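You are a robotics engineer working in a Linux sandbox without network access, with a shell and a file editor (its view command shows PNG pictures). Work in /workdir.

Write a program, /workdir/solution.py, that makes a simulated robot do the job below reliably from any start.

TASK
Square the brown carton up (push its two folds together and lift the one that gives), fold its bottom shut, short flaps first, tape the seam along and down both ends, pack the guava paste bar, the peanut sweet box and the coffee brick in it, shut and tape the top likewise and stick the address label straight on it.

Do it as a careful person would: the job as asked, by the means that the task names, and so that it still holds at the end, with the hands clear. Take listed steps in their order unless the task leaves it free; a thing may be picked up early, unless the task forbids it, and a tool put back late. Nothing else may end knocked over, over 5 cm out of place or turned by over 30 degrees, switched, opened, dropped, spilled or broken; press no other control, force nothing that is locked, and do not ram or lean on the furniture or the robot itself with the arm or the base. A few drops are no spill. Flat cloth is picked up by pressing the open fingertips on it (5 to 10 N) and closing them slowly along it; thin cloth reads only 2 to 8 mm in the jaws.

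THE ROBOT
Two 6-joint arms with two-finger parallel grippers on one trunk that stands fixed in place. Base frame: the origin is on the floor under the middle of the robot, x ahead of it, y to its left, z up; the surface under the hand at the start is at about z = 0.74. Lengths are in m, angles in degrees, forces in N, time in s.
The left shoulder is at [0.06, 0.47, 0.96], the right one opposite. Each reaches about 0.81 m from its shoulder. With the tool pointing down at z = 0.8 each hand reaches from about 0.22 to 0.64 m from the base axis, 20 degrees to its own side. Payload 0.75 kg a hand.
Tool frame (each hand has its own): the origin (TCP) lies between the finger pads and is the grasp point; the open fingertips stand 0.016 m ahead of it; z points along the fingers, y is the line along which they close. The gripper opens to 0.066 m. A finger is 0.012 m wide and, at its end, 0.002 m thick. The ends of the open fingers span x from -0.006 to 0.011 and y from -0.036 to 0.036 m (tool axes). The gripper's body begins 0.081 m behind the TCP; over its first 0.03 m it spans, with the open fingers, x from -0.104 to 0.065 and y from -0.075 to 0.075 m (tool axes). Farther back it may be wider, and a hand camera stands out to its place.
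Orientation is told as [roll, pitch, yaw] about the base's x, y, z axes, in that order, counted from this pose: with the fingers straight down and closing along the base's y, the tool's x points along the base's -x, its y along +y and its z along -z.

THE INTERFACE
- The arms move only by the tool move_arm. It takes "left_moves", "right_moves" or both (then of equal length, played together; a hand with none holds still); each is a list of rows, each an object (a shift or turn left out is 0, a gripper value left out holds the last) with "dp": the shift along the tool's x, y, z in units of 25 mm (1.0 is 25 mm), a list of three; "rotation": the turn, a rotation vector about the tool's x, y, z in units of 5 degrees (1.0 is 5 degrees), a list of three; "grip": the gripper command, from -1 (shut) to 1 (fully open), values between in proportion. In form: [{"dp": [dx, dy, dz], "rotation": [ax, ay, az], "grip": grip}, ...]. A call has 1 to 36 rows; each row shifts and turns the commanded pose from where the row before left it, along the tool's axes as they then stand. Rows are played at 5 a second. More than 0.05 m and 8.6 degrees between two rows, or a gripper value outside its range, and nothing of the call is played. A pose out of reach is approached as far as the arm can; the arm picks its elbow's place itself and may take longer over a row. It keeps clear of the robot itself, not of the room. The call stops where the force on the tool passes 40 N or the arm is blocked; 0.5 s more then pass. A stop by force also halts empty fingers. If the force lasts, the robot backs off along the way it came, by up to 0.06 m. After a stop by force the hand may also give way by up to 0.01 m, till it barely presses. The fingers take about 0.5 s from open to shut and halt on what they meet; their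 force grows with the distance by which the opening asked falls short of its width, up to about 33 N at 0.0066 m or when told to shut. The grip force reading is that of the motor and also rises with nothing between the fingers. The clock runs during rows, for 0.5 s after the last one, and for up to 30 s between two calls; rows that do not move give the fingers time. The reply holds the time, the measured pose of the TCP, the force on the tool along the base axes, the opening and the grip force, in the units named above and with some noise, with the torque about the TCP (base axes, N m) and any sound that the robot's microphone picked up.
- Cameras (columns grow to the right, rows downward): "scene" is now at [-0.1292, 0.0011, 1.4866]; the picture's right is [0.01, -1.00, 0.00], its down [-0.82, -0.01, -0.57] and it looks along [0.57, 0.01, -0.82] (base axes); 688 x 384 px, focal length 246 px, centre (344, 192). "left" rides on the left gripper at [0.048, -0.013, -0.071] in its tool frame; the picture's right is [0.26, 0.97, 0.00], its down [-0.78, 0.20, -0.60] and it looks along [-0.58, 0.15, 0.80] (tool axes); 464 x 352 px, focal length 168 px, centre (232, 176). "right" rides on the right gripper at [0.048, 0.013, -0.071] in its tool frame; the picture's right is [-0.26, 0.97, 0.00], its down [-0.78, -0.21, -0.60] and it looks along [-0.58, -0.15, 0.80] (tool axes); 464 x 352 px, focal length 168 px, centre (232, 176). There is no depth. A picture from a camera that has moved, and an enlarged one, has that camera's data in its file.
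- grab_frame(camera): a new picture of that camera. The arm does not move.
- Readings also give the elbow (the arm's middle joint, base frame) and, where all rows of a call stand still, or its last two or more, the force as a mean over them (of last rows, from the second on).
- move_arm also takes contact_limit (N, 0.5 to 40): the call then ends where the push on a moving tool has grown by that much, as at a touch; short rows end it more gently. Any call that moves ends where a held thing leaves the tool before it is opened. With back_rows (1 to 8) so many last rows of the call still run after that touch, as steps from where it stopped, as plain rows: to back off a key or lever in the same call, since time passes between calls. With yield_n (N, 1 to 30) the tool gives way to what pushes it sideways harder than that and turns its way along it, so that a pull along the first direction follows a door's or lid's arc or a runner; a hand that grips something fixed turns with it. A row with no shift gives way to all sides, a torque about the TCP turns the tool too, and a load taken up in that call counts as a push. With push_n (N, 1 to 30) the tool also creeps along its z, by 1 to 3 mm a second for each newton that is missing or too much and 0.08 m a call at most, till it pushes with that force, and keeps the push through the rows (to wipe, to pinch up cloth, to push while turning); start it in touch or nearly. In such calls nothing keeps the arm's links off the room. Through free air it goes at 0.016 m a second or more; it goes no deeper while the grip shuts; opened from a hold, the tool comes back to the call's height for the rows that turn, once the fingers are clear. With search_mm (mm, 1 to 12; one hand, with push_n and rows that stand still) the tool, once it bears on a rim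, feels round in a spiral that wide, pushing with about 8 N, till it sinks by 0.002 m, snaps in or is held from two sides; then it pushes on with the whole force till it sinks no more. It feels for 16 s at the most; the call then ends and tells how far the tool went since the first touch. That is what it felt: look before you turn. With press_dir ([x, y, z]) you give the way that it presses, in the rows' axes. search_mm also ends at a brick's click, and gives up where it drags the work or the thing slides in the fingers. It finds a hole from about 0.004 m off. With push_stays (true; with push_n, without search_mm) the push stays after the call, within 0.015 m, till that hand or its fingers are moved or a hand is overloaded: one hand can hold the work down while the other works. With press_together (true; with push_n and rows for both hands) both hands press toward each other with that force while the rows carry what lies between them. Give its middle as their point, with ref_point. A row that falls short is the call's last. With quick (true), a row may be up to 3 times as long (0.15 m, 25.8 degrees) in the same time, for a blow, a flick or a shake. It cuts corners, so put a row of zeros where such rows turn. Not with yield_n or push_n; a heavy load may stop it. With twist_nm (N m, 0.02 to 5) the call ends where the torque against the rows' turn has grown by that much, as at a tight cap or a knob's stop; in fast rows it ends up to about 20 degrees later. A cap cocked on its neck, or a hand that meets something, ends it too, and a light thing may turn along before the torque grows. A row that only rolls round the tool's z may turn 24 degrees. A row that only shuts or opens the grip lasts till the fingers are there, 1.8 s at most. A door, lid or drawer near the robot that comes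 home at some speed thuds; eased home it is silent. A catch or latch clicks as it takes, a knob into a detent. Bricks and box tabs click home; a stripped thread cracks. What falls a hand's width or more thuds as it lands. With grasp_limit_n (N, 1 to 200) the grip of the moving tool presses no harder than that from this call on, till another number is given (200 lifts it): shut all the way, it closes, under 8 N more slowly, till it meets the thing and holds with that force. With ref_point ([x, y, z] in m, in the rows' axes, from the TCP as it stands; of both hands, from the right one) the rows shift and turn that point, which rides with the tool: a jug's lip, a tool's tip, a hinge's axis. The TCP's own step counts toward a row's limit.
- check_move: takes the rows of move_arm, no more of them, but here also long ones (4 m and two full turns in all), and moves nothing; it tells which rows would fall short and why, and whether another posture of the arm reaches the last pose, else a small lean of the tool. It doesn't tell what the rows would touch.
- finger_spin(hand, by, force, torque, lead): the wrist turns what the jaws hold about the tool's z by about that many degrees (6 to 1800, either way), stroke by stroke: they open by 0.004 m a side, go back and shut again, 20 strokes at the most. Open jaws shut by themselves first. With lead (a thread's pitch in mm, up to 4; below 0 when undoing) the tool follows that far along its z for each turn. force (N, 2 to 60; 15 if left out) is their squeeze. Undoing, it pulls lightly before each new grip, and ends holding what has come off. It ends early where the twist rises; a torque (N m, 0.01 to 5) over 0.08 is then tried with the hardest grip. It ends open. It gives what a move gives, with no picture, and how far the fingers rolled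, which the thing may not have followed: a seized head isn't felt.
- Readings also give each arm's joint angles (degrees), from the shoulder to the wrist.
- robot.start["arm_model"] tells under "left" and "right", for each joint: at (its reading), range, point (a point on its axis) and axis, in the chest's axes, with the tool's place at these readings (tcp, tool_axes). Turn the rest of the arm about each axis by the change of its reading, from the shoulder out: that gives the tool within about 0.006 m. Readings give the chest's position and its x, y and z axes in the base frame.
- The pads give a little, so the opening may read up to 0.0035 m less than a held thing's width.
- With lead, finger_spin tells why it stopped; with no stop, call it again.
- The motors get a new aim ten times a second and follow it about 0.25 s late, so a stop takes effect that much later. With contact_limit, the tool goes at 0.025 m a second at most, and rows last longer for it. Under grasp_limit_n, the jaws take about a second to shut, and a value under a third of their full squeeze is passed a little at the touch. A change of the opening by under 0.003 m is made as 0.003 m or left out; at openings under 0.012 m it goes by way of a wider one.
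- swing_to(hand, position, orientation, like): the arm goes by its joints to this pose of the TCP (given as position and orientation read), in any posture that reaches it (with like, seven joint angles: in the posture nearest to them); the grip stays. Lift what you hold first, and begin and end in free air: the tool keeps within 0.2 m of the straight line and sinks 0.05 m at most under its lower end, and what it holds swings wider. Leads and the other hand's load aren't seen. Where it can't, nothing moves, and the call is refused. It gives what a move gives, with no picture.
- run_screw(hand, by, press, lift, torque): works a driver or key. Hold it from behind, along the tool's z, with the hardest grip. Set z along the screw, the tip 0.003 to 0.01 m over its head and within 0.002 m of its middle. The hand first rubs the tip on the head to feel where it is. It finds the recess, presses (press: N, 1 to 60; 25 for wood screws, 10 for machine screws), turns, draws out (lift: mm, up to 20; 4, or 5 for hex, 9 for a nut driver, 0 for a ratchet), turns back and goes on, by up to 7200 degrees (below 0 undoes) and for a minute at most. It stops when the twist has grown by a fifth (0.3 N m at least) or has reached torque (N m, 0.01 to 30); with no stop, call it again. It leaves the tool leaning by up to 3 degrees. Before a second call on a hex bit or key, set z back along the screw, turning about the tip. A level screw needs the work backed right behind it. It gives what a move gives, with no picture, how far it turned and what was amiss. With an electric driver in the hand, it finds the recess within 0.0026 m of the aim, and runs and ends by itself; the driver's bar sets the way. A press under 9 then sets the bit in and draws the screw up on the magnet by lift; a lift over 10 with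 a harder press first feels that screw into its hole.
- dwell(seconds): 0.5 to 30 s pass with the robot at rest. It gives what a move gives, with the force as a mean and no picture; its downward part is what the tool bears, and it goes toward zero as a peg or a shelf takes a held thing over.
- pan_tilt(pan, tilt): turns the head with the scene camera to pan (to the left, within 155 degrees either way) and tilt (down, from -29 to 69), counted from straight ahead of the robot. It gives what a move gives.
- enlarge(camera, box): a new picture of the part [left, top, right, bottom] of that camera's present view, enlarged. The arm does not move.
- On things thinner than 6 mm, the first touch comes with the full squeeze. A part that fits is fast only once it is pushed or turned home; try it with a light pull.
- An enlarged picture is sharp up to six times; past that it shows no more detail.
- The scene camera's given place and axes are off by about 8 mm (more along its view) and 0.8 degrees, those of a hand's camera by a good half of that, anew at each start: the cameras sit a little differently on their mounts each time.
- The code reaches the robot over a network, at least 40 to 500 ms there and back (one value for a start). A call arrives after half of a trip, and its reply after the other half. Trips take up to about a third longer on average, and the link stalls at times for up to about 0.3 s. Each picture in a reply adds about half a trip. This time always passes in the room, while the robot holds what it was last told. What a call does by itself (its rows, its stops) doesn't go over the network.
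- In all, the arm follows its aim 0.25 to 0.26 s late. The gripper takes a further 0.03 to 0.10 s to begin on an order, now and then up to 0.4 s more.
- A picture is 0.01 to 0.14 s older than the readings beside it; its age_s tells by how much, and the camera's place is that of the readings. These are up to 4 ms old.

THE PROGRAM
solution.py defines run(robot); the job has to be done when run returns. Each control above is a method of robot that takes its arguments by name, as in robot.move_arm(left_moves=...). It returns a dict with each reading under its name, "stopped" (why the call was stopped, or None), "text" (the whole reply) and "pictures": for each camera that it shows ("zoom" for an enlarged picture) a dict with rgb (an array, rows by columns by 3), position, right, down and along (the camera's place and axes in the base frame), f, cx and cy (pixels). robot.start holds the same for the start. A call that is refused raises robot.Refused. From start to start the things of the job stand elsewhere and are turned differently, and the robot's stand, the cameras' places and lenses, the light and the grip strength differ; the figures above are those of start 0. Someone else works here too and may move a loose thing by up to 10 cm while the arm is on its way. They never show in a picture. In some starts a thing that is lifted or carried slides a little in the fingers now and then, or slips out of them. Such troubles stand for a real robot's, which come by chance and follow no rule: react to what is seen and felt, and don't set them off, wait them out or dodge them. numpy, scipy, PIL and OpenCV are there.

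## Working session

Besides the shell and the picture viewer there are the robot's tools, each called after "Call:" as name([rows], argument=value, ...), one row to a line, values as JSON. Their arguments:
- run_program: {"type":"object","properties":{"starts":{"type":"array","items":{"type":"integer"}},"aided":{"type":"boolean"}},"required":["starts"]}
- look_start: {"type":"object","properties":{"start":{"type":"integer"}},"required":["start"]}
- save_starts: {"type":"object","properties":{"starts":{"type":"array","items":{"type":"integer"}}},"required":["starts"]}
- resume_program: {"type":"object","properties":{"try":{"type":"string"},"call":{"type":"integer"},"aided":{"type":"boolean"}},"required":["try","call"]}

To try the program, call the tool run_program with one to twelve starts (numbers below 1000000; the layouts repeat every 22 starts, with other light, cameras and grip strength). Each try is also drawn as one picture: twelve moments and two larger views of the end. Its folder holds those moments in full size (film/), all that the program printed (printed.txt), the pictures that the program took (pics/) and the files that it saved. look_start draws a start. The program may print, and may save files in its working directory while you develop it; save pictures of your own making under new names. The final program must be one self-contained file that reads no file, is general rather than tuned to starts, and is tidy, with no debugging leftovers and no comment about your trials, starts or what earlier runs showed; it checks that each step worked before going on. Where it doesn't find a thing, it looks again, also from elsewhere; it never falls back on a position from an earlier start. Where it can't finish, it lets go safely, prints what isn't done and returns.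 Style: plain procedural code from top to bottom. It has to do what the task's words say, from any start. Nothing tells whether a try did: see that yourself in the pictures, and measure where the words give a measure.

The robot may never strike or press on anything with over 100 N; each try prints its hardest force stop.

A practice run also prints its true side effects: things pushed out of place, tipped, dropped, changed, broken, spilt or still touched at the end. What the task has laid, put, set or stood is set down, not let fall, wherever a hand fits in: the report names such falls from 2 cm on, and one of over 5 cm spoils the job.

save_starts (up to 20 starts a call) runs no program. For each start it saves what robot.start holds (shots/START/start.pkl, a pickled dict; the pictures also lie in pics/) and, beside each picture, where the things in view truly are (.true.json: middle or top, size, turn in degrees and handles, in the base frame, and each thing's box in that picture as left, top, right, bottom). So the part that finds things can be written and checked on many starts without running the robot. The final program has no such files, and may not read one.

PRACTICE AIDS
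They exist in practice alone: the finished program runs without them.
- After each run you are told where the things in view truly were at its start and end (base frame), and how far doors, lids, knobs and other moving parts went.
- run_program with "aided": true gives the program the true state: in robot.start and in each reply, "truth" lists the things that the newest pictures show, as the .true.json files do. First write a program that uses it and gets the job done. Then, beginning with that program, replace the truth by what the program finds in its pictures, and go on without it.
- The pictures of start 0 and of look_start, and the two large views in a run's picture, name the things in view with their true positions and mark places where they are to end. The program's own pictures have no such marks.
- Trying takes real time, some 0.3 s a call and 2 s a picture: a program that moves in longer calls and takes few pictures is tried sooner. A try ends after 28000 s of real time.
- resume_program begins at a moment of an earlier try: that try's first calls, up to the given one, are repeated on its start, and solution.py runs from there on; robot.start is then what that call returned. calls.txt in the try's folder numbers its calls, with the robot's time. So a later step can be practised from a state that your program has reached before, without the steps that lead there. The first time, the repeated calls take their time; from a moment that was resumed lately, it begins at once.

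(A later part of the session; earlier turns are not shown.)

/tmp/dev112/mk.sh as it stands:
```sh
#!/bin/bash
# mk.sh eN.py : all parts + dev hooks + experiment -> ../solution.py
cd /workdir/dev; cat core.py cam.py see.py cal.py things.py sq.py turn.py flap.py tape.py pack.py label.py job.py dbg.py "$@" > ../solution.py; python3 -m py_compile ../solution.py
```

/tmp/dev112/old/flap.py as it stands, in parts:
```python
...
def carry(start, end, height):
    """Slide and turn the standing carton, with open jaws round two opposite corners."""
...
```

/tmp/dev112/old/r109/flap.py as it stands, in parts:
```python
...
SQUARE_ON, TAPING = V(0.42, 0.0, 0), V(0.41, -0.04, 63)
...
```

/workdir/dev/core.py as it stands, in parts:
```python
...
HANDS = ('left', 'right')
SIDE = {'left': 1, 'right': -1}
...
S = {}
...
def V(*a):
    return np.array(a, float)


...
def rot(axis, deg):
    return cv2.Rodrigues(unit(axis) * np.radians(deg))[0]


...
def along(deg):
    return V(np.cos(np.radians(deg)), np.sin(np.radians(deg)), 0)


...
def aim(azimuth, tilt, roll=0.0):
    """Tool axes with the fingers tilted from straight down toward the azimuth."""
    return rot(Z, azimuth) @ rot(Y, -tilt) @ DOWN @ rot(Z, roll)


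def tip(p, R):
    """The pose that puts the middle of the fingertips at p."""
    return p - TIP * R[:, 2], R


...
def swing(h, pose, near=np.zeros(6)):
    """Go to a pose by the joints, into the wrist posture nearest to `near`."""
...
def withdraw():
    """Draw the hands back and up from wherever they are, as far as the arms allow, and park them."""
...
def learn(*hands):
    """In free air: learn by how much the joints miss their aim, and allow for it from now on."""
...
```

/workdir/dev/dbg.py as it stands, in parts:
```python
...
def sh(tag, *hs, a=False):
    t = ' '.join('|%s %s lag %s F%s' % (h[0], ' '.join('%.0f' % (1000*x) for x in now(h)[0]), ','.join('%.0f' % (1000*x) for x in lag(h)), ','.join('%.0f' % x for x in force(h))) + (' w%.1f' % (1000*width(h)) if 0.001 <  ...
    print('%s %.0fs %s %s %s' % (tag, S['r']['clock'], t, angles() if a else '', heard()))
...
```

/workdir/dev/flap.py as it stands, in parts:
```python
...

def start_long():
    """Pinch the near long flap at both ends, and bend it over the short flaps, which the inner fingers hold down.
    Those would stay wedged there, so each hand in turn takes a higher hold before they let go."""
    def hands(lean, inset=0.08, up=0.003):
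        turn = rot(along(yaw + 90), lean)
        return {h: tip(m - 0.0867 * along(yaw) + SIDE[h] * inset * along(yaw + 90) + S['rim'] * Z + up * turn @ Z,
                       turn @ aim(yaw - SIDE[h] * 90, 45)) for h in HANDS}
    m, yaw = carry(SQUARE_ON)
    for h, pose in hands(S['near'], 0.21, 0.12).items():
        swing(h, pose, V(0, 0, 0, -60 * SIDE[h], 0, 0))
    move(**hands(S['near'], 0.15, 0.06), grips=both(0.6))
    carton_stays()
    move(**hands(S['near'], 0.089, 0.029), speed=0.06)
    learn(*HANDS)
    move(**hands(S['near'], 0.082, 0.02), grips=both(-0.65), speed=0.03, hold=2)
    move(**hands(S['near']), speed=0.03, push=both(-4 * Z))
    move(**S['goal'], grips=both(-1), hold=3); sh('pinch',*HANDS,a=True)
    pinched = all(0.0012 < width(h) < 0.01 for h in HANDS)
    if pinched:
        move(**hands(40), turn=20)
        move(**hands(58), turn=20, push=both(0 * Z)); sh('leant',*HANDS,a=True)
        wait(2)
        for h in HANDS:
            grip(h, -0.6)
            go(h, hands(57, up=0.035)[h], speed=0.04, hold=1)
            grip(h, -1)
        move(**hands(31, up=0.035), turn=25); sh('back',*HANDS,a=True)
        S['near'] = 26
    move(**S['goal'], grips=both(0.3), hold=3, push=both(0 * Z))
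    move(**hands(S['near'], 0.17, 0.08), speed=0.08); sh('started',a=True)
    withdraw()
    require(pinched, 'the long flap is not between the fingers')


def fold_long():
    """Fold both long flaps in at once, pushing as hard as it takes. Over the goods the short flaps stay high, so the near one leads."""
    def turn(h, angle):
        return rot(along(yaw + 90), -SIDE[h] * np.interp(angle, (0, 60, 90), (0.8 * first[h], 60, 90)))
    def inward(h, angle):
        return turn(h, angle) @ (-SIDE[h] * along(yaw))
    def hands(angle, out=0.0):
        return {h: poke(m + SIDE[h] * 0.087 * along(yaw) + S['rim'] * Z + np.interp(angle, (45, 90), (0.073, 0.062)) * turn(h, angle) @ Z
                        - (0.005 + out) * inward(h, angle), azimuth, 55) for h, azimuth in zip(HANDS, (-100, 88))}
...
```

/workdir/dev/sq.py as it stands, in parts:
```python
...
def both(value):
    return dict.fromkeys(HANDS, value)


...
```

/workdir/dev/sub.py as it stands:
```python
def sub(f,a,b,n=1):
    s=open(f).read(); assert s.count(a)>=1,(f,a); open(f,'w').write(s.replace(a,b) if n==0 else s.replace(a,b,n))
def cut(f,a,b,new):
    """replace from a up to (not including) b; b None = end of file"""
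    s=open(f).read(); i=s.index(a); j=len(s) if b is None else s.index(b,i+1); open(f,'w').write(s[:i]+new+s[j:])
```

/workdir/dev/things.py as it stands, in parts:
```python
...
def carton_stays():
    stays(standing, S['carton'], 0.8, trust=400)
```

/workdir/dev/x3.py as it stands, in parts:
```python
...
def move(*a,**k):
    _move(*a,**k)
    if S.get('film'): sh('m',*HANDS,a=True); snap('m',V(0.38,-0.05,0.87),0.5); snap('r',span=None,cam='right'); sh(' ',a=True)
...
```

```bash
cd /workdir/dev; cut -c1-170 ../runs/136_start50/log.txt | tail -n +3 | grep -v "seen " | head -50
```

```text
CYCLE dx 0 dz 0 top 52
down 583s |l 351 104 856 lag -1,1,-2 F-4,3,6 w30.0 |r 342 -88 856 lag -1,-2,-1 F-3,-4,5 w30.0 ltf=99 rtf=99 br[508, 1, 792] -92.0 
l30 585s |l 352 102 858 lag 6,2,3 F-9,3,3 w30.5 |r 347 -90 860 lag 1,-1,0 F-6,-3,5 w30.2 btf=16 ltf=108 rtf=104 br[508, 1, 792] -92.0 
leant 587s |l 361 101 864 lag 4,3,-2 F-10,5,10 w29.5 |r 355 -90 863 lag 0,-1,-1 F-7,-3,6 w29.7 btf=36 ltf=97 rtf=98 br[508, 1, 792] -92.0 
shut 589s |l 366 101 858 lag 5,3,-3 F-8,4,11 w11.5 |r 357 -90 857 lag 4,-1,-3 F-6,-5,10 w10.5 btf=48 ltf=94 rtf=95 br[509, 1, 792] -92.0 
open 594s |l 362 103 870 lag -0,1,-3 F9,-3,-3 w44.2 |r 354 -90 870 lag -3,-0,-2 F10,5,-3 w44.2 btf=26 ltf=96 rtf=97 br[517, 1, 792] -92.0 
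out 597s |l 390 185 924 lag 2,-1,1 F8,-4,-4 w44.2 |r 372 -173 924 lag 1,-0,1 F8,4,-4 w44.2 btf=25 ltf=86 rtf=82 br[517, 1, 792] -92.0 
restored 610s  ltf=78 rtf=77 br[520, -2, 792] -93.0 
CYCLE dx 4 dz 0 top 52
down 617s |l 369 102 856 lag -0,2,-1 F-4,3,5 w30.5 |r 358 -90 856 lag -3,-1,-2 F-2,-2,6 w30.5 ltf=100 rtf=99 br[520, -2, 792] -93.0 
l30 620s |l 373 100 859 lag 4,3,2 F-7,2,4 w30.7 |r 363 -91 859 lag 0,-0,1 F-6,-3,3 w30.5 btf=20 ltf=107 rtf=106 br[520, -2, 792] -93.0 
leant 622s |l 381 99 863 lag 3,4,-2 F-10,4,9 w29.3 |r 371 -91 863 lag 0,-1,-1 F-8,-3,10 w28.8 btf=39 ltf=98 rtf=98 br[520, -2, 792] -93.0 
shut 623s |l 384 100 860 lag 6,3,-5 F-7,5,12 w10.5 |r 373 -91 859 lag 3,-2,-5 F-13,-10,13 w10.5 btf=53 br[520, -2, 792] -93.0 
open 628s |l 380 101 870 lag -0,2,-3 F11,-6,-1 w44.5 |r 369 -90 870 lag -3,-1,-2 F10,6,-3 w44.2 btf=28 ltf=97 rtf=97 br[529, -2, 792] -93.0 
out 631s |l 412 183 924 lag -0,-0,1 F8,-4,-2 w44.5 |r 388 -175 923 lag -2,-0,1 F9,4,-3 w44.5 btf=27 ltf=86 rtf=83 br[529, -2, 792] -93.0 
restored 644s  ltf=78 rtf=77 br[532, -5, 792] -94.0 
CYCLE dx -4 dz -3 top 52
down 651s |l 377 104 854 lag -2,2,-3 F-1,1,6 w30.5 |r 357 -86 855 lag -1,-2,-3 F-4,-4,5 w30.5 ltf=103 rtf=102 br[532, -5, 792] -94.0 
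l30 654s |l 381 104 857 lag 3,1,0 F-7,3,4 w30.5 |r 366 -89 858 lag -1,-0,-0 F-6,-3,2 w30.5 btf=15 ltf=111 rtf=109 br[532, -5, 792] -94.0 
leant 656s |l 389 103 864 lag 2,2,-5 F-11,5,12 w29.7 |r 371 -89 863 lag 1,-1,-4 F-10,-5,10 w28.8 btf=35 ltf=97 rtf=98 br[532, -5, 792] -94.0 
shut 658s |l 392 103 857 lag 4,1,-5 F-15,8,13 w11.0 |r 374 -88 856 lag 4,-2,-4 F-12,-6,10 w10.3 btf=47 ltf=96 rtf=98 br[532, -5, 792] -94.0 
open 662s |l 389 104 870 lag -3,1,-6 F12,-6,0 w44.0 |r 369 -87 869 lag -2,-2,-5 F10,6,-2 w44.2 btf=22 ltf=97 rtf=97 br[539, -7, 792] -95.0 
out 665s |l 420 185 920 lag -0,-1,1 F8,-2,-3 w44.0 |r 386 -175 921 lag -0,2,0 F9,5,-4 w44.5 btf=21 ltf=85 rtf=81 br[539, -7, 792] -95.0 
restored 679s  ltf=77 rtf=77 br[542, -8, 792] -96.0 
CYCLE dx 0 dz 3 top 52
down 686s |l 393 106 857 lag -1,-1,0 F-5,3,5 w30.5 |r 372 -89 859 lag -2,0,-1 F-4,-4,5 w30.5 ltf=98 rtf=95 br[542, -8, 792] -96.0 
l30 688s |l 398 104 861 lag 2,0,2 F-9,3,4 w30.7 |r 378 -90 863 lag 0,1,1 F-6,-4,4 w30.5 btf=18 ltf=103 rtf=100 br[542, -8, 792] -96.0 
leant 691s |l 406 103 864 lag 1,1,1 F-10,4,7 w29.0 |r 386 -92 864 lag -1,2,1 F-4,-3,3 w30.2 btf=37 ltf=97 rtf=99 br[542, -9, 792] -96.0 
shut 692s |l 410 103 860 lag 3,-0,-3 F-10,6,10 w11.8 |r 387 -91 858 lag 4,0,-0 F-11,-7,8 w12.5 btf=48 rtf=95 br[542, -9, 792] -96.0 
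open 697s |l 405 106 871 lag -2,-2,-1 F11,-3,-2 w43.7 |r 382 -90 872 lag -1,0,-1 F12,6,-4 w44.2 btf=24 ltf=94 rtf=94 br[550, -10, 792] -96.0 
out 700s |l 439 186 926 lag -1,-3,2 F10,-3,-3 w43.7 |r 395 -175 926 lag 2,0,2 F9,4,-3 w44.5 btf=22 ltf=86 rtf=81 br[550, -10, 792] -96.0 
restored 713s  ltf=78 rtf=77 br[552, -14, 792] -98.0 
```

```bash
cd /workdir/dev
python3 - <<'P'
from sub import *
cut('flap.py',"def start_long():","def fold_long():",'''def start_long():
    """Bend the near long flap over the short ones, with open jaws astride its two ends. The outer fingers push it,
    and the inner ones hold the short flaps down, well clear of the slit beside them, which would catch a fingertip."""
    def astride(lean, gap, up=0.001, inset=0.088):
        turn = rot(along(yaw + 90), lean)
        middle = m - 0.068 * along(yaw) + S['rim'] * Z + turn @ (up * Z - gap / 2 * along(yaw))
        return {h: tip(middle + SIDE[h] * inset * along(yaw + 90), turn @ aim(yaw - SIDE[h] * 90, 38)) for h in HANDS}
    def lean(angle, gap, *place, **options):
        move(**astride(angle, gap, *place), grips=both(gap / 0.033 - 1), **options); sh('lean%d'%angle,*HANDS,a=True)
    m, yaw = carry(SQUARE_ON)
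    for h, pose in astride(S['near'], 0.044, 0.12, 0.21).items():
        swing(h, pose, V(0, 0, 0, -60 * SIDE[h], 0, 0))
    lean(S['near'], 0.044, 0.06, 0.15)
    carton_stays()
    lean(S['near'], 0.044, 0.026, 0.095, speed=0.06)
    learn(*HANDS)
    lean(S['near'], 0.031, speed=0.03, push=both(-4 * Z))
    lean(54, 0.031, turn=20)
    lean(54, 0.012, hold=18)
    S['near'] = 26
    lean(54, 0.044, speed=0.05, hold=2, push=both(0 * Z))
    lean(35, 0.044, 0.03, 0.1, speed=0.05)
    lean(30, 0.044, 0.07, 0.17, speed=0.08)
    withdraw()


''')
P
./mk.sh all.py; cat all.py
```

```text
def main(robot):
    do_steps(0)
```

Call:
run_program(starts=[44,45,47,51,54,55,56,57,58,59,60,61], aided=true)

```text
start 44: the program ran to its end; ended at 915 s after 624 calls; force stops 0; side effects: none; picture: runs/137_start44/film.png
truly, at the start (base frame, m): brown carton middle [0.45, 0.11, 0.742], turned -90.0 degrees; guava paste bar middle [0.307, 0.355, 0.759], turned 1.0 degrees; brown carton inside top [0.405, 0.11, 0.828], turned -90.0 degrees; peanut sweet box middle [0.461, 0.325, 0.759], turned -27.0 degrees; coffee brick middle [0.645, 0.319, 0.761], turned 19.0 degrees; address label middle [0.525, -0.43, 0.815], turned -90.0 degrees; brown carton back bottom flap middle [0.356, -0.06, 0.752], turned to 0.0 degrees (shut 90.0, open 0.0); brown carton front bottom flap middle [0.356, 0.11, 0.742], turned to 0.0 degrees (shut 90.0, open 0.0); brown carton back wall middle [0.45, -0.06, 0.752], turned to 178.0 degrees (shut 90.0, open 0.0); brown carton left bottom flap middle [0.36, 0.145, 0.749], turned to 0.0 degrees (shut 90.0, open 0.0); brown carton left wall middle [0.45, 0.145, 0.749], turned to 2.0 degrees (shut 90.0, open 0.0);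 brown carton left top flap middle [0.54, 0.145, 0.749], turned to 0.0 degrees (shut 90.0, open 0.0); brown carton back top flap middle [0.544, -0.06, 0.752], turned to 0.0 degrees (shut 90.0, open 0.0); brown carton front top flap middle [0.544, 0.11, 0.742], turned to 0.0 degrees (shut 90.0, open 0.0); red tape gun middle [0.449, -0.276, 0.769], turned 2.0 degrees
truly, at the end (base frame, m): brown carton middle [0.465, 0.041, 0.792], turned -22.0 degrees; guava paste bar middle [0.516, -0.061, 0.766], turned -117.0 degrees; brown carton inside top [0.432, -0.039, 0.748], turned -22.0 degrees; peanut sweet box middle [0.36, 0.005, 0.766], turned 69.0 degrees; coffee brick middle [0.437, -0.025, 0.764], turned 68.0 degrees; address label middle [0.416, -0.07, 0.845], turned -112.0 degrees; label feeder middle [0.551, -0.43, 0.777], turned -90.0 degrees; red tape gun middle [0.455, -0.278, 0.769], turned 0.0 degrees
truly, parts that move: brown carton back bottom flap turns from 90 (shut) to 0 (open) degrees: 0 at the start, 0 to 90.4 on the way, 90 at the end; brown carton front bottom flap turns from 90 (shut) to 0 (open) degrees: 0 at the start, 0 to 90.3 on the way, 90 at the end; brown carton back wall turns from 90 (shut) to 0 (open) degrees: 178 at the start, 45 to 178 on the way, 89.5 at the end; brown carton left bottom flap turns from 90 (shut) to 0 (open) degrees: 0 at the start, 0 to 144.1 on the way, 89.7 at the end; brown carton left wall turns from 90 (shut) to 0 (open) degrees: 2 at the start, 2 to 135 on the way, 90.5 at the end; brown carton left top flap turns from 90 (shut) to 0 (open) degrees: 0 at the start, 0 to 128 on the way, 89.9 at the end; brown carton back top flap turns from 90 (shut) to 0 (open) degrees: 0 at the start, -1.3 to 90.3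 on the way, 90.2 at the end; brown carton front top flap turns from 90 (shut) to 0 (open) degrees: 0 at the start, -1.2 to 90.3 on the way, 90.2 at the end
ALL DONE 914s

start 45: the program ran to its end; ended at 992 s after 703 calls; force stops 1, the hardest at 40 N; side effects: none; picture: runs/137_start45/film.png
truly, at the start (base frame, m): guava paste bar middle [0.355, 0.343, 0.759], turned 89.0 degrees; brown carton inside top [0.455, 0.06, 0.828], turned -90.0 degrees; peanut sweet box middle [0.623, 0.376, 0.759], turned -100.0 degrees; coffee brick middle [0.682, 0.245, 0.761], turned 6.0 degrees; address label middle [0.575, -0.48, 0.815], turned -90.0 degrees; brown carton back bottom flap middle [0.406, -0.11, 0.752], turned to 0.0 degrees (shut 90.0, open 0.0); brown carton front bottom flap middle [0.406, 0.06, 0.742], turned to 0.0 degrees (shut 90.0, open 0.0); brown carton left bottom flap middle [0.41, 0.095, 0.749], turned to 0.0 degrees (shut 90.0, open 0.0); brown carton back wall middle [0.5, -0.11, 0.752], turned to 178.0 degrees (shut 90.0, open 0.0); brown carton left wall middle [0.5, 0.095, 0.749], turned to 2.0 degrees (shut 90.0, open 0.0)
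truly, at the end (base frame, m): brown carton middle [0.47, 0.036, 0.792], turned -23.0 degrees; guava paste bar middle [0.524, -0.068, 0.766], turned 66.0 degrees; brown carton inside top [0.435, -0.043, 0.748], turned -23.0 degrees; peanut sweet box middle [0.374, 0.002, 0.766], turned -113.0 degrees; coffee brick middle [0.438, -0.027, 0.764], turned 67.0 degrees; address label middle [0.42, -0.078, 0.845], turned -113.0 degrees; label feeder middle [0.601, -0.48, 0.777], turned -90.0 degrees; red tape gun middle [0.5, -0.327, 0.769], turned 0.0 degrees
truly, parts that move: brown carton back bottom flap turns from 90 (shut) to 0 (open) degrees: 0 at the start, 0 to 90.4 on the way, 90 at the end; brown carton front bottom flap turns from 90 (shut) to 0 (open) degrees: 0 at the start, 0 to 90.4 on the way, 90 at the end; brown carton left bottom flap turns from 90 (shut) to 0 (open) degrees: 0 at the start, 0 to 143.4 on the way, 89.7 at the end; brown carton back wall turns from 90 (shut) to 0 (open) degrees: 178 at the start, 45 to 178 on the way, 90.3 at the end; brown carton left wall turns from 90 (shut) to 0 (open) degrees: 2 at the start, 2 to 135 on the way, 89.7 at the end; brown carton right wall turns from 90 (shut) to 0 (open) degrees: 2 at the start, 2 to 135 on the way, 89.7 at the end; brown carton right top flap turns from 90 (shut) to 0 (open) degrees: -0 at the start, -0.2 to 131.1 on the way, 89.9 at the end; brown carton back top flap turns from 90 (shut) to 0 (open) degrees: 0 at the start, -1.7 to 90.3 on the way, 90.2 at the end
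TROUBLE #87 105s a move was cut short (stopped in row 2 (right hand): the force on the tool passed its limit at 40 N (the readings are from after the stop)) | square:894 open_up:860
TROUBLE #243 331s a move was cut short (stopped in row 6 (right hand): the held thing left the tool) | tape:1336 take_gun:1203
ALL DONE 991s

start 47: the program ran to its end; ended at 871 s after 603 calls; force stops 0; side effects: none; picture: runs/137_start47/film.png
truly, at the start (base frame, m): guava paste bar middle [0.385, 0.406, 0.759], turned 57.0 degrees; brown carton inside top [0.391, 0.114, 0.828], turned -96.0 degrees; peanut sweet box middle [0.532, 0.4, 0.759], turned -79.0 degrees; coffee brick middle [0.676, 0.302, 0.761], turned 1.0 degrees; address label middle [0.487, -0.466, 0.815], turned -85.0 degrees; brown carton back bottom flap middle [0.325, -0.05, 0.752], turned to 0.0 degrees (shut 90.0, open 0.0); brown carton back wall middle [0.418, -0.059, 0.752], turned to 178.0 degrees (shut 90.0, open 0.0); brown carton left bottom flap middle [0.35, 0.154, 0.749], turned to 0.0 degrees (shut 90.0, open 0.0); brown carton back top flap middle [0.512, -0.069, 0.752], turned to 0.0 degrees (shut 90.0, open 0.0); brown carton front bottom flap middle [0.342, 0.119, 0.742], turned to 0.0 degrees (shut 90.0, open 0.0); brown carton left wall middle [0.439, 0.145, 0.749], turned to 2.0 degrees (shut 90.0, open 0.0); brown carton front top flap middle [0.529, 0.1, 0.742], turned to 0.0 degrees (shut 90.0, open 0.0); brown carton left top flap middle [0.529, 0.135, 0.749], turned to 0.0 degrees (shut 90.0, open 0.0); red tape gun middle [0.556, -0.304, 0.769], turned 4.0 degrees
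truly, at the end (base frame, m): brown carton middle [0.468, 0.039, 0.792], turned -24.0 degrees; guava paste bar middle [0.523, -0.064, 0.766], turned -113.0 degrees; brown carton inside top [0.433, -0.041, 0.748], turned -24.0 degrees; peanut sweet box middle [0.359, -0.001, 0.766], turned 65.0 degrees; coffee brick middle [0.44, -0.028, 0.764], turned 67.0 degrees; address label middle [0.419, -0.082, 0.845], turned -113.0 degrees; label feeder middle [0.513, -0.464, 0.777], turned -85.0 degrees
truly, parts that move: brown carton back bottom flap turns from 90 (shut) to 0 (open) degrees: 0 at the start, 0 to 90.4 on the way, 90 at the end; brown carton back wall turns from 90 (shut) to 0 (open) degrees: 178 at the start, 45 to 178 on the way, 90.1 at the end; brown carton left bottom flap turns from 90 (shut) to 0 (open) degrees: 0 at the start, 0 to 143.7 on the way, 89.7 at the end; brown carton back top flap turns from 90 (shut) to 0 (open) degrees: 0 at the start, -0.9 to 90.3 on the way, 90.2 at the end; brown carton front bottom flap turns from 90 (shut) to 0 (open) degrees: 0 at the start, -0.2 to 90.3 on the way, 90 at the end; brown carton left wall turns from 90 (shut) to 0 (open) degrees: 2 at the start, 2 to 135 on the way, 89.9 at the end; brown carton front top flap turns from 90 (shut) to 0 (open) degrees: 0 at the start, -1.5 to 90.3 on the way, 90.2 at the end; brown carton left top flap turns from 90 (shut) to 0 (open) degrees: 0 at the start, 0 to 128 on the way, 89.9 at the end
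ALL DONE 871s

start 51: the program ran to its end; ended at 1006 s after 626 calls; force stops 0; side effects: none; picture: runs/137_start51/film.png
truly, at the start (base frame, m): brown carton middle [0.45, 0.095, 0.742], turned -83.0 degrees; guava paste bar middle [0.316, 0.414, 0.759], turned 84.0 degrees; brown carton inside top [0.406, 0.09, 0.828], turned -83.0 degrees; peanut sweet box middle [0.42, 0.452, 0.759], turned 100.0 degrees; coffee brick middle [0.518, 0.393, 0.761], turned -95.0 degrees; address label middle [0.484, -0.43, 0.815], turned -83.0 degrees; brown carton back bottom flap middle [0.377, -0.085, 0.752], turned to 0.0 degrees (shut 90.0, open 0.0); brown carton front bottom flap middle [0.357, 0.084, 0.742], turned to 0.0 degrees (shut 90.0, open 0.0); brown carton left bottom flap middle [0.357, 0.119, 0.749], turned to 0.0 degrees (shut 90.0, open 0.0); brown carton back wall middle [0.47, -0.074, 0.752], turned to 178.0 degrees (shut 90.0, open 0.0); brown carton left wall middle [0.446, 0.13, 0.749], turned to 2.0 degrees (shut 90.0, open 0.0); brown carton back top flap middle [0.563, -0.063, 0.752], turned to 0.0 degrees (shut 90.0, open 0.0); brown carton front top flap middle [0.543, 0.106, 0.742], turned to 0.0 degrees (shut 90.0, open 0.0); brown carton left top flap middle [0.536, 0.14, 0.749], turned to 0.0 degrees (shut 90.0, open 0.0); red tape gun middle [0.496, -0.256, 0.769], turned -5.0 degrees; leaflet middle [0.742, 0.103, 0.873], turned -82.0 degrees
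truly, at the end (base frame, m): brown carton middle [0.474, 0.044, 0.792], turned -23.0 degrees; guava paste bar middle [0.522, -0.053, 0.766], turned 68.0 degrees; brown carton inside top [0.44, -0.036, 0.748], turned -23.0 degrees; peanut sweet box middle [0.367, 0.009, 0.766], turned 71.0 degrees; coffee brick middle [0.449, -0.023, 0.764], turned 70.0 degrees; address label middle [0.424, -0.074, 0.845], turned -113.0 degrees; label feeder middle [0.51, -0.427, 0.777], turned -83.0 degrees; red tape gun middle [0.502, -0.254, 0.769], turned -6.0 degrees
truly, parts that move: brown carton back bottom flap turns from 90 (shut) to 0 (open) degrees: 0 at the start, 0 to 90.3 on the way, 90 at the end; brown carton front bottom flap turns from 90 (shut) to 0 (open) degrees: 0 at the start, 0 to 90.3 on the way, 90 at the end; brown carton left bottom flap turns from 90 (shut) to 0 (open) degrees: 0 at the start, 0 to 143.2 on the way, 89.7 at the end; brown carton back wall turns from 90 (shut) to 0 (open) degrees: 178 at the start, 45 to 178 on the way, 89.8 at the end; brown carton left wall turns from 90 (shut) to 0 (open) degrees: 2 at the start, 2 to 135 on the way, 90.2 at the end; brown carton back top flap turns from 90 (shut) to 0 (open) degrees: 0 at the start, -3 to 90.3 on the way, 90.1 at the end; brown carton front top flap turns from 90 (shut) to 0 (open) degrees: 0 at the start, -1.5 to 90.3 on the way, 90.2 at the end; brown carton left top flap turns from 90 (shut) to 0 (open) degrees: 0 at the start, 0 to 128.1 on the way, 89.9 at the end
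ALL DONE 1005s

start 54: the program ran to its end; ended at 1095 s after 688 calls; force stops 0; side effects: none; picture: runs/137_start54/film.png
truly, at the start (base frame, m): brown carton middle [0.367, 0.118, 0.742], turned -64.0 degrees; guava paste bar middle [0.294, 0.388, 0.759], turned 45.0 degrees; brown carton inside top [0.327, 0.099, 0.828], turned -64.0 degrees; peanut sweet box middle [0.406, 0.364, 0.759], turned -98.0 degrees; coffee brick middle [0.606, 0.372, 0.761], turned 27.0 degrees; address label middle [0.601, -0.431, 0.815], turned -90.0 degrees; brown carton back bottom flap middle [0.359, -0.075, 0.752], turned to 0.0 degrees (shut 90.0, open 0.0); brown carton back wall middle [0.443, -0.034, 0.752], turned to 178.0 degrees (shut 90.0, open 0.0); brown carton front bottom flap middle [0.283, 0.077, 0.742], turned to 0.0 degrees (shut 90.0, open 0.0); brown carton left bottom flap middle [0.271, 0.11, 0.749], turned to 0.0 degrees (shut 90.0, open 0.0); brown carton left wall middle [0.351, 0.15, 0.749], turned to 2.0 degrees (shut 90.0, open 0.0); brown carton left top flap middle [0.432, 0.19, 0.749], turned to 0.0 degrees (shut 90.0, open 0.0); brown carton back top flap middle [0.527, 0.008, 0.752], turned to 0.0 degrees (shut 90.0, open 0.0); brown carton front top flap middle [0.451, 0.16, 0.742], turned to 0.0 degrees (shut 90.0, open 0.0); red tape gun middle [0.383, -0.267, 0.769], turned -6.0 degrees; leaflet middle [0.712, -0.026, 0.873], turned -91.0 degrees
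truly, at the end (base frame, m): brown carton middle [0.466, 0.043, 0.792], turned -23.0 degrees; guava paste bar middle [0.52, -0.058, 0.766], turned -112.0 degrees; brown carton inside top [0.432, -0.037, 0.748], turned -23.0 degrees; peanut sweet box middle [0.358, 0.001, 0.766], turned -114.0 degrees; coffee brick middle [0.439, -0.026, 0.764], turned 67.0 degrees; address label middle [0.42, -0.079, 0.845], turned -112.0 degrees; red tape gun middle [0.396, -0.287, 0.769], turned -10.0 degrees; label feeder middle [0.627, -0.432, 0.777], turned -90.0 degrees
truly, parts that move: brown carton back bottom flap turns from 90 (shut) to 0 (open) degrees: 0 at the start, 0 to 90.4 on the way, 90 at the end; brown carton back wall turns from 90 (shut) to 0 (open) degrees: 178 at the start, 45 to 178 on the way, 90.3 at the end; brown carton front bottom flap turns from 90 (shut) to 0 (open) degrees: 0 at the start, -0.8 to 90.4 on the way, 90 at the end; brown carton left bottom flap turns from 90 (shut) to 0 (open) degrees: 0 at the start, 0 to 142.7 on the way, 89.7 at the end; brown carton left wall turns from 90 (shut) to 0 (open) degrees: 2 at the start, 2 to 135 on the way, 89.7 at the end; brown carton left top flap turns from 90 (shut) to 0 (open) degrees: 0 at the start, 0 to 127.9 on the way, 89.9 at the end; brown carton back top flap turns from 90 (shut) to 0 (open) degrees: 0 at the start, -1.3 to 90.3 on the way, 90.2 at the end; brown carton front top flap turns from 90 (shut) to 0 (open) degrees: 0 at the start, -1.3 to 90.3 on the way, 90.2 at the end
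TROUBLE #105 148s the carton does not open | square:894 open_up:865
ALL DONE 1094s

start 55: the program ran to its end; ended at 1110 s after 647 calls; force stops 1, the hardest at 42 N; side effects: none; picture: runs/137_start55/film.png
truly, at the start (base frame, m): brown carton middle [0.438, 0.094, 0.742], turned -99.0 degrees; guava paste bar middle [0.347, 0.32, 0.759], turned -57.0 degrees; brown carton inside top [0.394, 0.102, 0.828], turned -99.0 degrees; peanut sweet box middle [0.452, 0.329, 0.759], turned 97.0 degrees; coffee brick middle [0.564, 0.356, 0.761], turned -80.0 degrees; address label middle [0.635, -0.432, 0.815], turned -101.0 degrees; brown carton back bottom flap middle [0.318, -0.058, 0.752], turned to 0.0 degrees (shut 90.0, open 0.0); brown carton back wall middle [0.411, -0.073, 0.752], turned to 178.0 degrees (shut 90.0, open 0.0); brown carton front bottom flap middle [0.346, 0.11, 0.742], turned to 0.0 degrees (shut 90.0, open 0.0); brown carton left bottom flap middle [0.355, 0.144, 0.749], turned to 0.0 degrees (shut 90.0, open 0.0); brown carton left wall middle [0.444, 0.129, 0.749], turned to 2.0 degrees (shut 90.0, open 0.0); brown carton back top flap middle [0.503, -0.089, 0.752], turned to 0.0 degrees (shut 90.0, open 0.0); brown carton left top flap middle [0.533, 0.114, 0.749], turned to 0.0 degrees (shut 90.0, open 0.0); brown carton front top flap middle [0.531, 0.079, 0.742], turned to 0.0 degrees (shut 90.0, open 0.0); red tape gun middle [0.427, -0.281, 0.769], turned 2.0 degrees; leaflet middle [0.723, 0.114, 0.873], turned -89.0 degrees
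truly, at the end (base frame, m): brown carton middle [0.468, 0.036, 0.792], turned -23.0 degrees; guava paste bar middle [0.518, -0.065, 0.766], turned -115.0 degrees; brown carton inside top [0.434, -0.043, 0.748], turned -23.0 degrees; peanut sweet box middle [0.362, 0.003, 0.766], turned 64.0 degrees; coffee brick middle [0.439, -0.031, 0.764], turned 68.0 degrees; address label middle [0.42, -0.078, 0.845], turned -112.0 degrees; red tape gun middle [0.431, -0.281, 0.769], turned 1.0 degrees; label feeder middle [0.661, -0.437, 0.777], turned -101.0 degrees
truly, parts that move: brown carton back bottom flap turns from 90 (shut) to 0 (open) degrees: 0 at the start, 0 to 90.4 on the way, 90 at the end; brown carton back wall turns from 90 (shut) to 0 (open) degrees: 178 at the start, 45 to 178 on the way, 90.6 at the end; brown carton front bottom flap turns from 90 (shut) to 0 (open) degrees: 0 at the start, -0.1 to 90.4 on the way, 90 at the end; brown carton left bottom flap turns from 90 (shut) to 0 (open) degrees: 0 at the start, 0 to 143.9 on the way, 89.7 at the end; brown carton left wall turns from 90 (shut) to 0 (open) degrees: 2 at the start, 2 to 135 on the way, 89.4 at the end; brown carton back top flap turns from 90 (shut) to 0 (open) degrees: 0 at the start, -1.3 to 90.3 on the way, 90.2 at the end; brown carton left top flap turns from 90 (shut) to 0 (open) degrees: 0 at the start, 0 to 128 on the way, 89.9 at the end; brown carton front top flap turns from 90 (shut) to 0 (open) degrees: 0 at the start, -1.5 to 90.3 on the way, 90.2 at the end
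TROUBLE #59 89s a move was cut short (stopped in row 6 (right hand): the force on the tool passed its limit at 42 N (the readings are from after the stop)) | square:894 make_room:821 slide_flat:785
ALL DONE 1108s

start 56: the program ran to its end; ended at 1062 s after 650 calls; force stops 0; side effects: none; picture: runs/137_start56/film.png
truly, at the start (base frame, m): guava paste bar middle [0.324, 0.396, 0.759], turned -70.0 degrees; brown carton inside top [0.422, 0.143, 0.828], turned -115.0 degrees; peanut sweet box middle [0.518, 0.358, 0.759], turned -118.0 degrees; coffee brick middle [0.649, 0.38, 0.761], turned 68.0 degrees; address label middle [0.481, -0.452, 0.815], turned -85.0 degrees; brown carton back wall middle [0.39, -0.03, 0.752], turned to 178.0 degrees (shut 90.0, open 0.0); brown carton back bottom flap middle [0.305, 0.01, 0.752], turned to 0.0 degrees (shut 90.0, open 0.0); brown carton back top flap middle [0.476, -0.07, 0.752], turned to 0.0 degrees (shut 90.0, open 0.0); brown carton front bottom flap middle [0.377, 0.164, 0.742], turned to 0.0 degrees (shut 90.0, open 0.0); brown carton left wall middle [0.477, 0.156, 0.749], turned to 2.0 degrees (shut 90.0, open 0.0); brown carton left bottom flap middle [0.395, 0.194, 0.749], turned to 0.0 degrees (shut 90.0, open 0.0); brown carton front top flap middle [0.547, 0.084, 0.742], turned to 0.0 degrees (shut 90.0, open 0.0); brown carton left top flap middle [0.558, 0.118, 0.749], turned to 0.0 degrees (shut 90.0, open 0.0); red tape gun middle [0.517, -0.26, 0.769], turned 1.0 degrees; leaflet middle [0.72, 0.053, 0.873], turned -96.0 degrees
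truly, at the end (base frame, m): brown carton middle [0.465, 0.041, 0.792], turned -23.0 degrees; guava paste bar middle [0.519, -0.059, 0.766], turned -115.0 degrees; brown carton inside top [0.432, -0.039, 0.748], turned -23.0 degrees; peanut sweet box middle [0.355, 0.001, 0.766], turned -108.0 degrees; coffee brick middle [0.438, -0.024, 0.764], turned 69.0 degrees; address label middle [0.422, -0.078, 0.845], turned -113.0 degrees; label feeder middle [0.507, -0.45, 0.777], turned -85.0 degrees
truly, parts that move: brown carton back wall turns from 90 (shut) to 0 (open) degrees: 178 at the start, 45 to 178 on the way, 90.2 at the end; brown carton back bottom flap turns from 90 (shut) to 0 (open) degrees: 0 at the start, 0 to 90.5 on the way, 90 at the end; brown carton back top flap turns from 90 (shut) to 0 (open) degrees: 0 at the start, -1 to 90.3 on the way, 90.1 at the end; brown carton front bottom flap turns from 90 (shut) to 0 (open) degrees: 0 at the start, -0.4 to 90.4 on the way, 90 at the end; brown carton left wall turns from 90 (shut) to 0 (open) degrees: 2 at the start, 2 to 135 on the way, 89.8 at the end; brown carton left bottom flap turns from 90 (shut) to 0 (open) degrees: 0 at the start, 0 to 144 on the way, 89.7 at the end; brown carton front top flap turns from 90 (shut) to 0 (open) degrees: 0 at the start, -1.5 to 90.3 on the way, 90.2 at the end; brown carton left top flap turns from 90 (shut) to 0 (open) degrees: 0 at the start, 0 to 128 on the way, 89.9 at the end
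TROUBLE #325 547s the peanut sweet box is not between the fingers | pack:1472 pick:1410
ALL DONE 1061s

start 57: the program ran to its end; ended at 1019 s after 664 calls; force stops 1, the hardest at 40 N; side effects: none; picture: runs/137_start57/film.png
truly, at the start (base frame, m): guava paste bar middle [0.297, 0.402, 0.759], turned 87.0 degrees; brown carton inside top [0.405, 0.11, 0.828], turned -90.0 degrees; peanut sweet box middle [0.451, 0.366, 0.759], turned -149.0 degrees; coffee brick middle [0.603, 0.367, 0.761], turned -43.0 degrees; address label middle [0.525, -0.43, 0.815], turned -90.0 degrees; brown carton back bottom flap middle [0.356, -0.06, 0.752], turned to 0.0 degrees (shut 90.0, open 0.0); brown carton back wall middle [0.45, -0.06, 0.752], turned to 178.0 degrees (shut 90.0, open 0.0); brown carton front bottom flap middle [0.356, 0.11, 0.742], turned to 0.0 degrees (shut 90.0, open 0.0); brown carton left bottom flap middle [0.36, 0.145, 0.749], turned to 0.0 degrees (shut 90.0, open 0.0); brown carton back top flap middle [0.544, -0.06, 0.752], turned to 0.0 degrees (shut 90.0, open 0.0); brown carton left wall middle [0.45, 0.145, 0.749], turned to 2.0 degrees (shut 90.0, open 0.0); brown carton front top flap middle [0.544, 0.11, 0.742], turned to 0.0 degrees (shut 90.0, open 0.0); brown carton left top flap middle [0.54, 0.145, 0.749], turned to 0.0 degrees (shut 90.0, open 0.0); red tape gun middle [0.449, -0.276, 0.769], turned 2.0 degrees
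truly, at the end (base frame, m): brown carton middle [0.46, 0.041, 0.792], turned -23.0 degrees; guava paste bar middle [0.514, -0.061, 0.766], turned 67.0 degrees; brown carton inside top [0.426, -0.039, 0.748], turned -23.0 degrees; peanut sweet box middle [0.356, 0.003, 0.766], turned 71.0 degrees; coffee brick middle [0.43, -0.025, 0.764], turned 67.0 degrees; address label middle [0.417, -0.077, 0.845], turned -113.0 degrees; label feeder middle [0.551, -0.43, 0.777], turned -90.0 degrees; red tape gun middle [0.455, -0.278, 0.769], turned 1.0 degrees
truly, parts that move: brown carton back bottom flap turns from 90 (shut) to 0 (open) degrees: 0 at the start, 0 to 90.5 on the way, 90 at the end; brown carton back wall turns from 90 (shut) to 0 (open) degrees: 178 at the start, 45 to 178 on the way, 90.2 at the end; brown carton front bottom flap turns from 90 (shut) to 0 (open) degrees: 0 at the start, 0 to 90.3 on the way, 90 at the end; brown carton left bottom flap turns from 90 (shut) to 0 (open) degrees: 0 at the start, 0 to 143.8 on the way, 89.7 at the end; brown carton back top flap turns from 90 (shut) to 0 (open) degrees: 0 at the start, -1.8 to 90.3 on the way, 90.2 at the end; brown carton left wall turns from 90 (shut) to 0 (open) degrees: 2 at the start, 2 to 135 on the way, 89.8 at the end; brown carton front top flap turns from 90 (shut) to 0 (open) degrees: 0 at the start, -1.5 to 90.3 on the way, 90.2 at the end; brown carton left top flap turns from 90 (shut) to 0 (open) degrees: 0 at the start, -0.6 to 128 on the way, 89.9 at the end
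TROUBLE #88 116s a move was cut short (stopped in row 2 (right hand): the force on the tool passed its limit at 40 N (the readings are from after the stop)) | square:894 open_up:860
ALL DONE 1018s

start 58: the program ran to its end; ended at 1092 s after 734 calls; force stops 0; side effects: none; picture: runs/137_start58/film.png
truly, at the start (base frame, m): brown carton middle [0.47, 0.082, 0.742], turned -97.0 degrees; guava paste bar middle [0.367, 0.407, 0.759], turned 110.0 degrees; brown carton inside top [0.426, 0.087, 0.828], turned -97.0 degrees; peanut sweet box middle [0.501, 0.428, 0.759], turned 81.0 degrees; coffee brick middle [0.641, 0.323, 0.761], turned -129.0 degrees; address label middle [0.456, -0.474, 0.815], turned -66.0 degrees; brown carton back bottom flap middle [0.357, -0.075, 0.752], turned to 0.0 degrees (shut 90.0, open 0.0); brown carton back wall middle [0.45, -0.087, 0.752], turned to 178.0 degrees (shut 90.0, open 0.0); brown carton left bottom flap middle [0.385, 0.128, 0.749], turned to 0.0 degrees (shut 90.0, open 0.0); brown carton front bottom flap middle [0.377, 0.093, 0.742], turned to 0.0 degrees (shut 90.0, open 0.0); brown carton left wall middle [0.475, 0.117, 0.749], turned to 2.0 degrees (shut 90.0, open 0.0); brown carton back top flap middle [0.543, -0.098, 0.752], turned to 0.0 degrees (shut 90.0, open 0.0); brown carton left top flap middle [0.564, 0.106, 0.749], turned to 0.0 degrees (shut 90.0, open 0.0); brown carton front top flap middle [0.564, 0.07, 0.742], turned to 0.0 degrees (shut 90.0, open 0.0); red tape gun middle [0.592, -0.272, 0.769], turned -6.0 degrees
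truly, at the end (base frame, m): brown carton middle [0.472, 0.043, 0.792], turned -24.0 degrees; guava paste bar middle [0.525, -0.061, 0.766], turned 66.0 degrees; brown carton inside top [0.436, -0.036, 0.748], turned -24.0 degrees; peanut sweet box middle [0.361, 0.009, 0.766], turned 62.0 degrees; coffee brick middle [0.446, -0.021, 0.764], turned -114.0 degrees; address label middle [0.422, -0.085, 0.845], turned -114.0 degrees; label feeder middle [0.48, -0.464, 0.777], turned -66.0 degrees
truly, parts that move: brown carton back bottom flap turns from 90 (shut) to 0 (open) degrees: 0 at the start, 0 to 90.4 on the way, 90 at the end; brown carton back wall turns from 90 (shut) to 0 (open) degrees: 178 at the start, 45 to 178 on the way, 90.1 at the end; brown carton left bottom flap turns from 90 (shut) to 0 (open) degrees: 0 at the start, 0 to 143.4 on the way, 89.7 at the end; brown carton front bottom flap turns from 90 (shut) to 0 (open) degrees: 0 at the start, -0.1 to 90.4 on the way, 90 at the end; brown carton left wall turns from 90 (shut) to 0 (open) degrees: 2 at the start, 2 to 135 on the way, 89.9 at the end; brown carton back top flap turns from 90 (shut) to 0 (open) degrees: 0 at the start, -3.4 to 90.3 on the way, 90 at the end; brown carton left top flap turns from 90 (shut) to 0 (open) degrees: 0 at the start, 0 to 127.9 on the way, 89.9 at the end; brown carton front top flap turns from 90 (shut) to 0 (open) degrees: 0 at the start, -1.5 to 90.3 on the way, 90.2 at the end
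TROUBLE #505 766s the tape is not all along the seam and down both ends | tape:1345
TROUBLE #552 841s the roller is not on the carton | tape:1339 run_tape:1295 roll_on:1274
ALL DONE 1092s

start 59: the program ran to its end; ended at 880 s after 616 calls; force stops 0; side effects: none; picture: runs/137_start59/film.png
truly, at the start (base frame, m): brown carton middle [0.45, 0.11, 0.742], turned -90.0 degrees; guava paste bar middle [0.323, 0.377, 0.759], turned 45.0 degrees; brown carton inside top [0.405, 0.11, 0.828], turned -90.0 degrees; peanut sweet box middle [0.44, 0.335, 0.759], turned -94.0 degrees; coffee brick middle [0.635, 0.339, 0.761], turned -147.0 degrees; address label middle [0.525, -0.43, 0.815], turned -90.0 degrees; brown carton back bottom flap middle [0.356, -0.06, 0.752], turned to 0.0 degrees (shut 90.0, open 0.0); brown carton back wall middle [0.45, -0.06, 0.752], turned to 178.0 degrees (shut 90.0, open 0.0); brown carton left wall middle [0.45, 0.145, 0.749], turned to 2.0 degrees (shut 90.0, open 0.0); brown carton left bottom flap middle [0.36, 0.145, 0.749], turned to 0.0 degrees (shut 90.0, open 0.0); brown carton front bottom flap middle [0.356, 0.11, 0.742], turned to 0.0 degrees (shut 90.0, open 0.0); brown carton back top flap middle [0.544, -0.06, 0.752], turned to 0.0 degrees (shut 90.0, open 0.0); red tape gun middle [0.449, -0.276, 0.769], turned 2.0 degrees; brown carton left top flap middle [0.54, 0.145, 0.749], turned to 0.0 degrees (shut 90.0, open 0.0); brown carton front top flap middle [0.544, 0.11, 0.742], turned to 0.0 degrees (shut 90.0, open 0.0)
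truly, at the end (base frame, m): brown carton middle [0.475, 0.041, 0.792], turned -24.0 degrees; guava paste bar middle [0.524, -0.059, 0.766], turned -112.0 degrees; brown carton inside top [0.44, -0.038, 0.748], turned -24.0 degrees; peanut sweet box middle [0.368, 0.007, 0.766], turned 68.0 degrees; coffee brick middle [0.446, -0.023, 0.764], turned -113.0 degrees; address label middle [0.427, -0.074, 0.845], turned -114.0 degrees; label feeder middle [0.551, -0.43, 0.777], turned -90.0 degrees; red tape gun middle [0.455, -0.278, 0.769], turned 1.0 degrees
truly, parts that move: brown carton back bottom flap turns from 90 (shut) to 0 (open) degrees: 0 at the start, 0 to 90.4 on the way, 90 at the end; brown carton back wall turns from 90 (shut) to 0 (open) degrees: 178 at the start, 45 to 178 on the way, 89.4 at the end; brown carton left wall turns from 90 (shut) to 0 (open) degrees: 2 at the start, 2 to 135 on the way, 90.6 at the end; brown carton left bottom flap turns from 90 (shut) to 0 (open) degrees: 0 at the start, 0 to 143.8 on the way, 89.7 at the end; brown carton front bottom flap turns from 90 (shut) to 0 (open) degrees: 0 at the start, -0.9 to 90.3 on the way, 90 at the end; brown carton back top flap turns from 90 (shut) to 0 (open) degrees: 0 at the start, -1.4 to 90.3 on the way, 90.1 at the end; brown carton left top flap turns from 90 (shut) to 0 (open) degrees: 0 at the start, 0 to 128 on the way, 89.9 at the end; brown carton front top flap turns from 90 (shut) to 0 (open) degrees: 0 at the start, -1.5 to 90.3 on the way, 90.2 at the end
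ALL DONE 880s

start 60: the program ran to its end; ended at 1086 s after 673 calls; force stops 1, the hardest at 40 N; side effects: none; picture: runs/137_start60/film.png
truly, at the start (base frame, m): brown carton middle [0.439, 0.136, 0.742], turned -76.0 degrees; guava paste bar middle [0.328, 0.4, 0.759], turned 175.0 degrees; brown carton inside top [0.396, 0.125, 0.828], turned -76.0 degrees; peanut sweet box middle [0.47, 0.376, 0.759], turned -97.0 degrees; coffee brick middle [0.618, 0.403, 0.761], turned -21.0 degrees; address label middle [0.487, -0.432, 0.815], turned -88.0 degrees; brown carton back bottom flap middle [0.39, -0.051, 0.752], turned to 0.0 degrees (shut 90.0, open 0.0); brown carton back wall middle [0.481, -0.028, 0.752], turned to 178.0 degrees (shut 90.0, open 0.0); brown carton front bottom flap middle [0.348, 0.113, 0.742], turned to 0.0 degrees (shut 90.0, open 0.0); brown carton left bottom flap middle [0.343, 0.148, 0.749], turned to 0.0 degrees (shut 90.0, open 0.0); brown carton left wall middle [0.43, 0.17, 0.749], turned to 2.0 degrees (shut 90.0, open 0.0); brown carton back top flap middle [0.572, -0.005, 0.752], turned to 0.0 degrees (shut 90.0, open 0.0); brown carton left top flap middle [0.517, 0.193, 0.749], turned to 0.0 degrees (shut 90.0, open 0.0); brown carton front top flap middle [0.53, 0.16, 0.742], turned to 0.0 degrees (shut 90.0, open 0.0); red tape gun middle [0.519, -0.255, 0.769], turned 5.0 degrees
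truly, at the end (base frame, m): brown carton middle [0.478, 0.046, 0.792], turned -24.0 degrees; guava paste bar middle [0.525, -0.05, 0.766], turned -117.0 degrees; brown carton inside top [0.442, -0.033, 0.748], turned -24.0 degrees; peanut sweet box middle [0.369, 0.014, 0.766], turned 69.0 degrees; coffee brick middle [0.45, -0.019, 0.764], turned 66.0 degrees; address label middle [0.424, -0.07, 0.845], turned -113.0 degrees; label feeder middle [0.513, -0.431, 0.777], turned -88.0 degrees
truly, parts that move: brown carton back bottom flap turns from 90 (shut) to 0 (open) degrees: 0 at the start, 0 to 90.4 on the way, 90 at the end; brown carton back wall turns from 90 (shut) to 0 (open) degrees: 178 at the start, 45 to 178 on the way, 89.7 at the end; brown carton front bottom flap turns from 90 (shut) to 0 (open) degrees: 0 at the start, 0 to 90.3 on the way, 90 at the end; brown carton left bottom flap turns from 90 (shut) to 0 (open) degrees: 0 at the start, -0.1 to 143.9 on the way, 89.7 at the end; brown carton left wall turns from 90 (shut) to 0 (open) degrees: 2 at the start, 2 to 135 on the way, 90.3 at the end; brown carton back top flap turns from 90 (shut) to 0 (open) degrees: 0 at the start, -1.5 to 90.3 on the way, 90.1 at the end; brown carton left top flap turns from 90 (shut) to 0 (open) degrees: 0 at the start, -0.4 to 128 on the way, 89.9 at the end; brown carton front top flap turns from 90 (shut) to 0 (open) degrees: 0 at the start, -1.5 to 90.3 on the way, 90.2 at the end
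TROUBLE #86 122s a move was cut short (stopped in row 3 (right hand): the force on the tool passed its limit at 40 N (the readings are from after the stop)) | square:894 open_up:860
ALL DONE 1085s

start 61: the program ran to its end; ended at 1011 s after 649 calls; force stops 0; side effects: none; picture: runs/137_start61/film.png
truly, at the start (base frame, m): guava paste bar middle [0.387, 0.344, 0.759], turned -101.0 degrees; brown carton inside top [0.399, 0.023, 0.828], turned -77.0 degrees; peanut sweet box middle [0.527, 0.366, 0.759], turned -174.0 degrees; coffee brick middle [0.678, 0.248, 0.761], turned 118.0 degrees; address label middle [0.654, -0.488, 0.815], turned -122.0 degrees; brown carton back bottom flap middle [0.39, -0.153, 0.752], turned to 0.0 degrees (shut 90.0, open 0.0); brown carton front bottom flap middle [0.351, 0.012, 0.742], turned to 0.0 degrees (shut 90.0, open 0.0); brown carton left bottom flap middle [0.347, 0.047, 0.749], turned to 0.0 degrees (shut 90.0, open 0.0); brown carton back wall middle [0.481, -0.132, 0.752], turned to 178.0 degrees (shut 90.0, open 0.0); brown carton left wall middle [0.434, 0.068, 0.749], turned to 2.0 degrees (shut 90.0, open 0.0); brown carton left top flap middle [0.522, 0.088, 0.749], turned to 0.0 degrees (shut 90.0, open 0.0); brown carton back top flap middle [0.572, -0.111, 0.752], turned to 0.0 degrees (shut 90.0, open 0.0); brown carton front top flap middle [0.534, 0.055, 0.742], turned to 0.0 degrees (shut 90.0, open 0.0); red tape gun middle [0.535, -0.296, 0.769], turned -8.0 degrees
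truly, at the end (base frame, m): brown carton middle [0.472, 0.036, 0.792], turned -25.0 degrees; guava paste bar middle [0.523, -0.063, 0.766], turned -115.0 degrees; brown carton inside top [0.436, -0.043, 0.748], turned -25.0 degrees; peanut sweet box middle [0.362, -0.001, 0.766], turned -112.0 degrees; coffee brick middle [0.44, -0.031, 0.764], turned -114.0 degrees; address label middle [0.43, -0.079, 0.845], turned -114.0 degrees; label feeder middle [0.676, -0.502, 0.777], turned -122.0 degrees; red tape gun middle [0.534, -0.295, 0.769], turned -9.0 degrees
truly, parts that move: brown carton back bottom flap turns from 90 (shut) to 0 (open) degrees: 0 at the start, 0 to 90.3 on the way, 90 at the end; brown carton front bottom flap turns from 90 (shut) to 0 (open) degrees: 0 at the start, 0 to 90.3 on the way, 90 at the end; brown carton left bottom flap turns from 90 (shut) to 0 (open) degrees: 0 at the start, 0 to 143.2 on the way, 89.7 at the end; brown carton back wall turns from 90 (shut) to 0 (open) degrees: 178 at the start, 45 to 178 on the way, 89.8 at the end; brown carton left wall turns from 90 (shut) to 0 (open) degrees: 2 at the start, 2 to 135 on the way, 90.2 at the end; brown carton left top flap turns from 90 (shut) to 0 (open) degrees: 0 at the start, 0 to 128 on the way, 89.9 at the end; brown carton back top flap turns from 90 (shut) to 0 (open) degrees: 0 at the start, -1.1 to 90.3 on the way, 90.2 at the end; brown carton front top flap turns from 90 (shut) to 0 (open) degrees: 0 at the start, -1.5 to 90.3 on the way, 90.2 at the end
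ALL DONE 1010s
```

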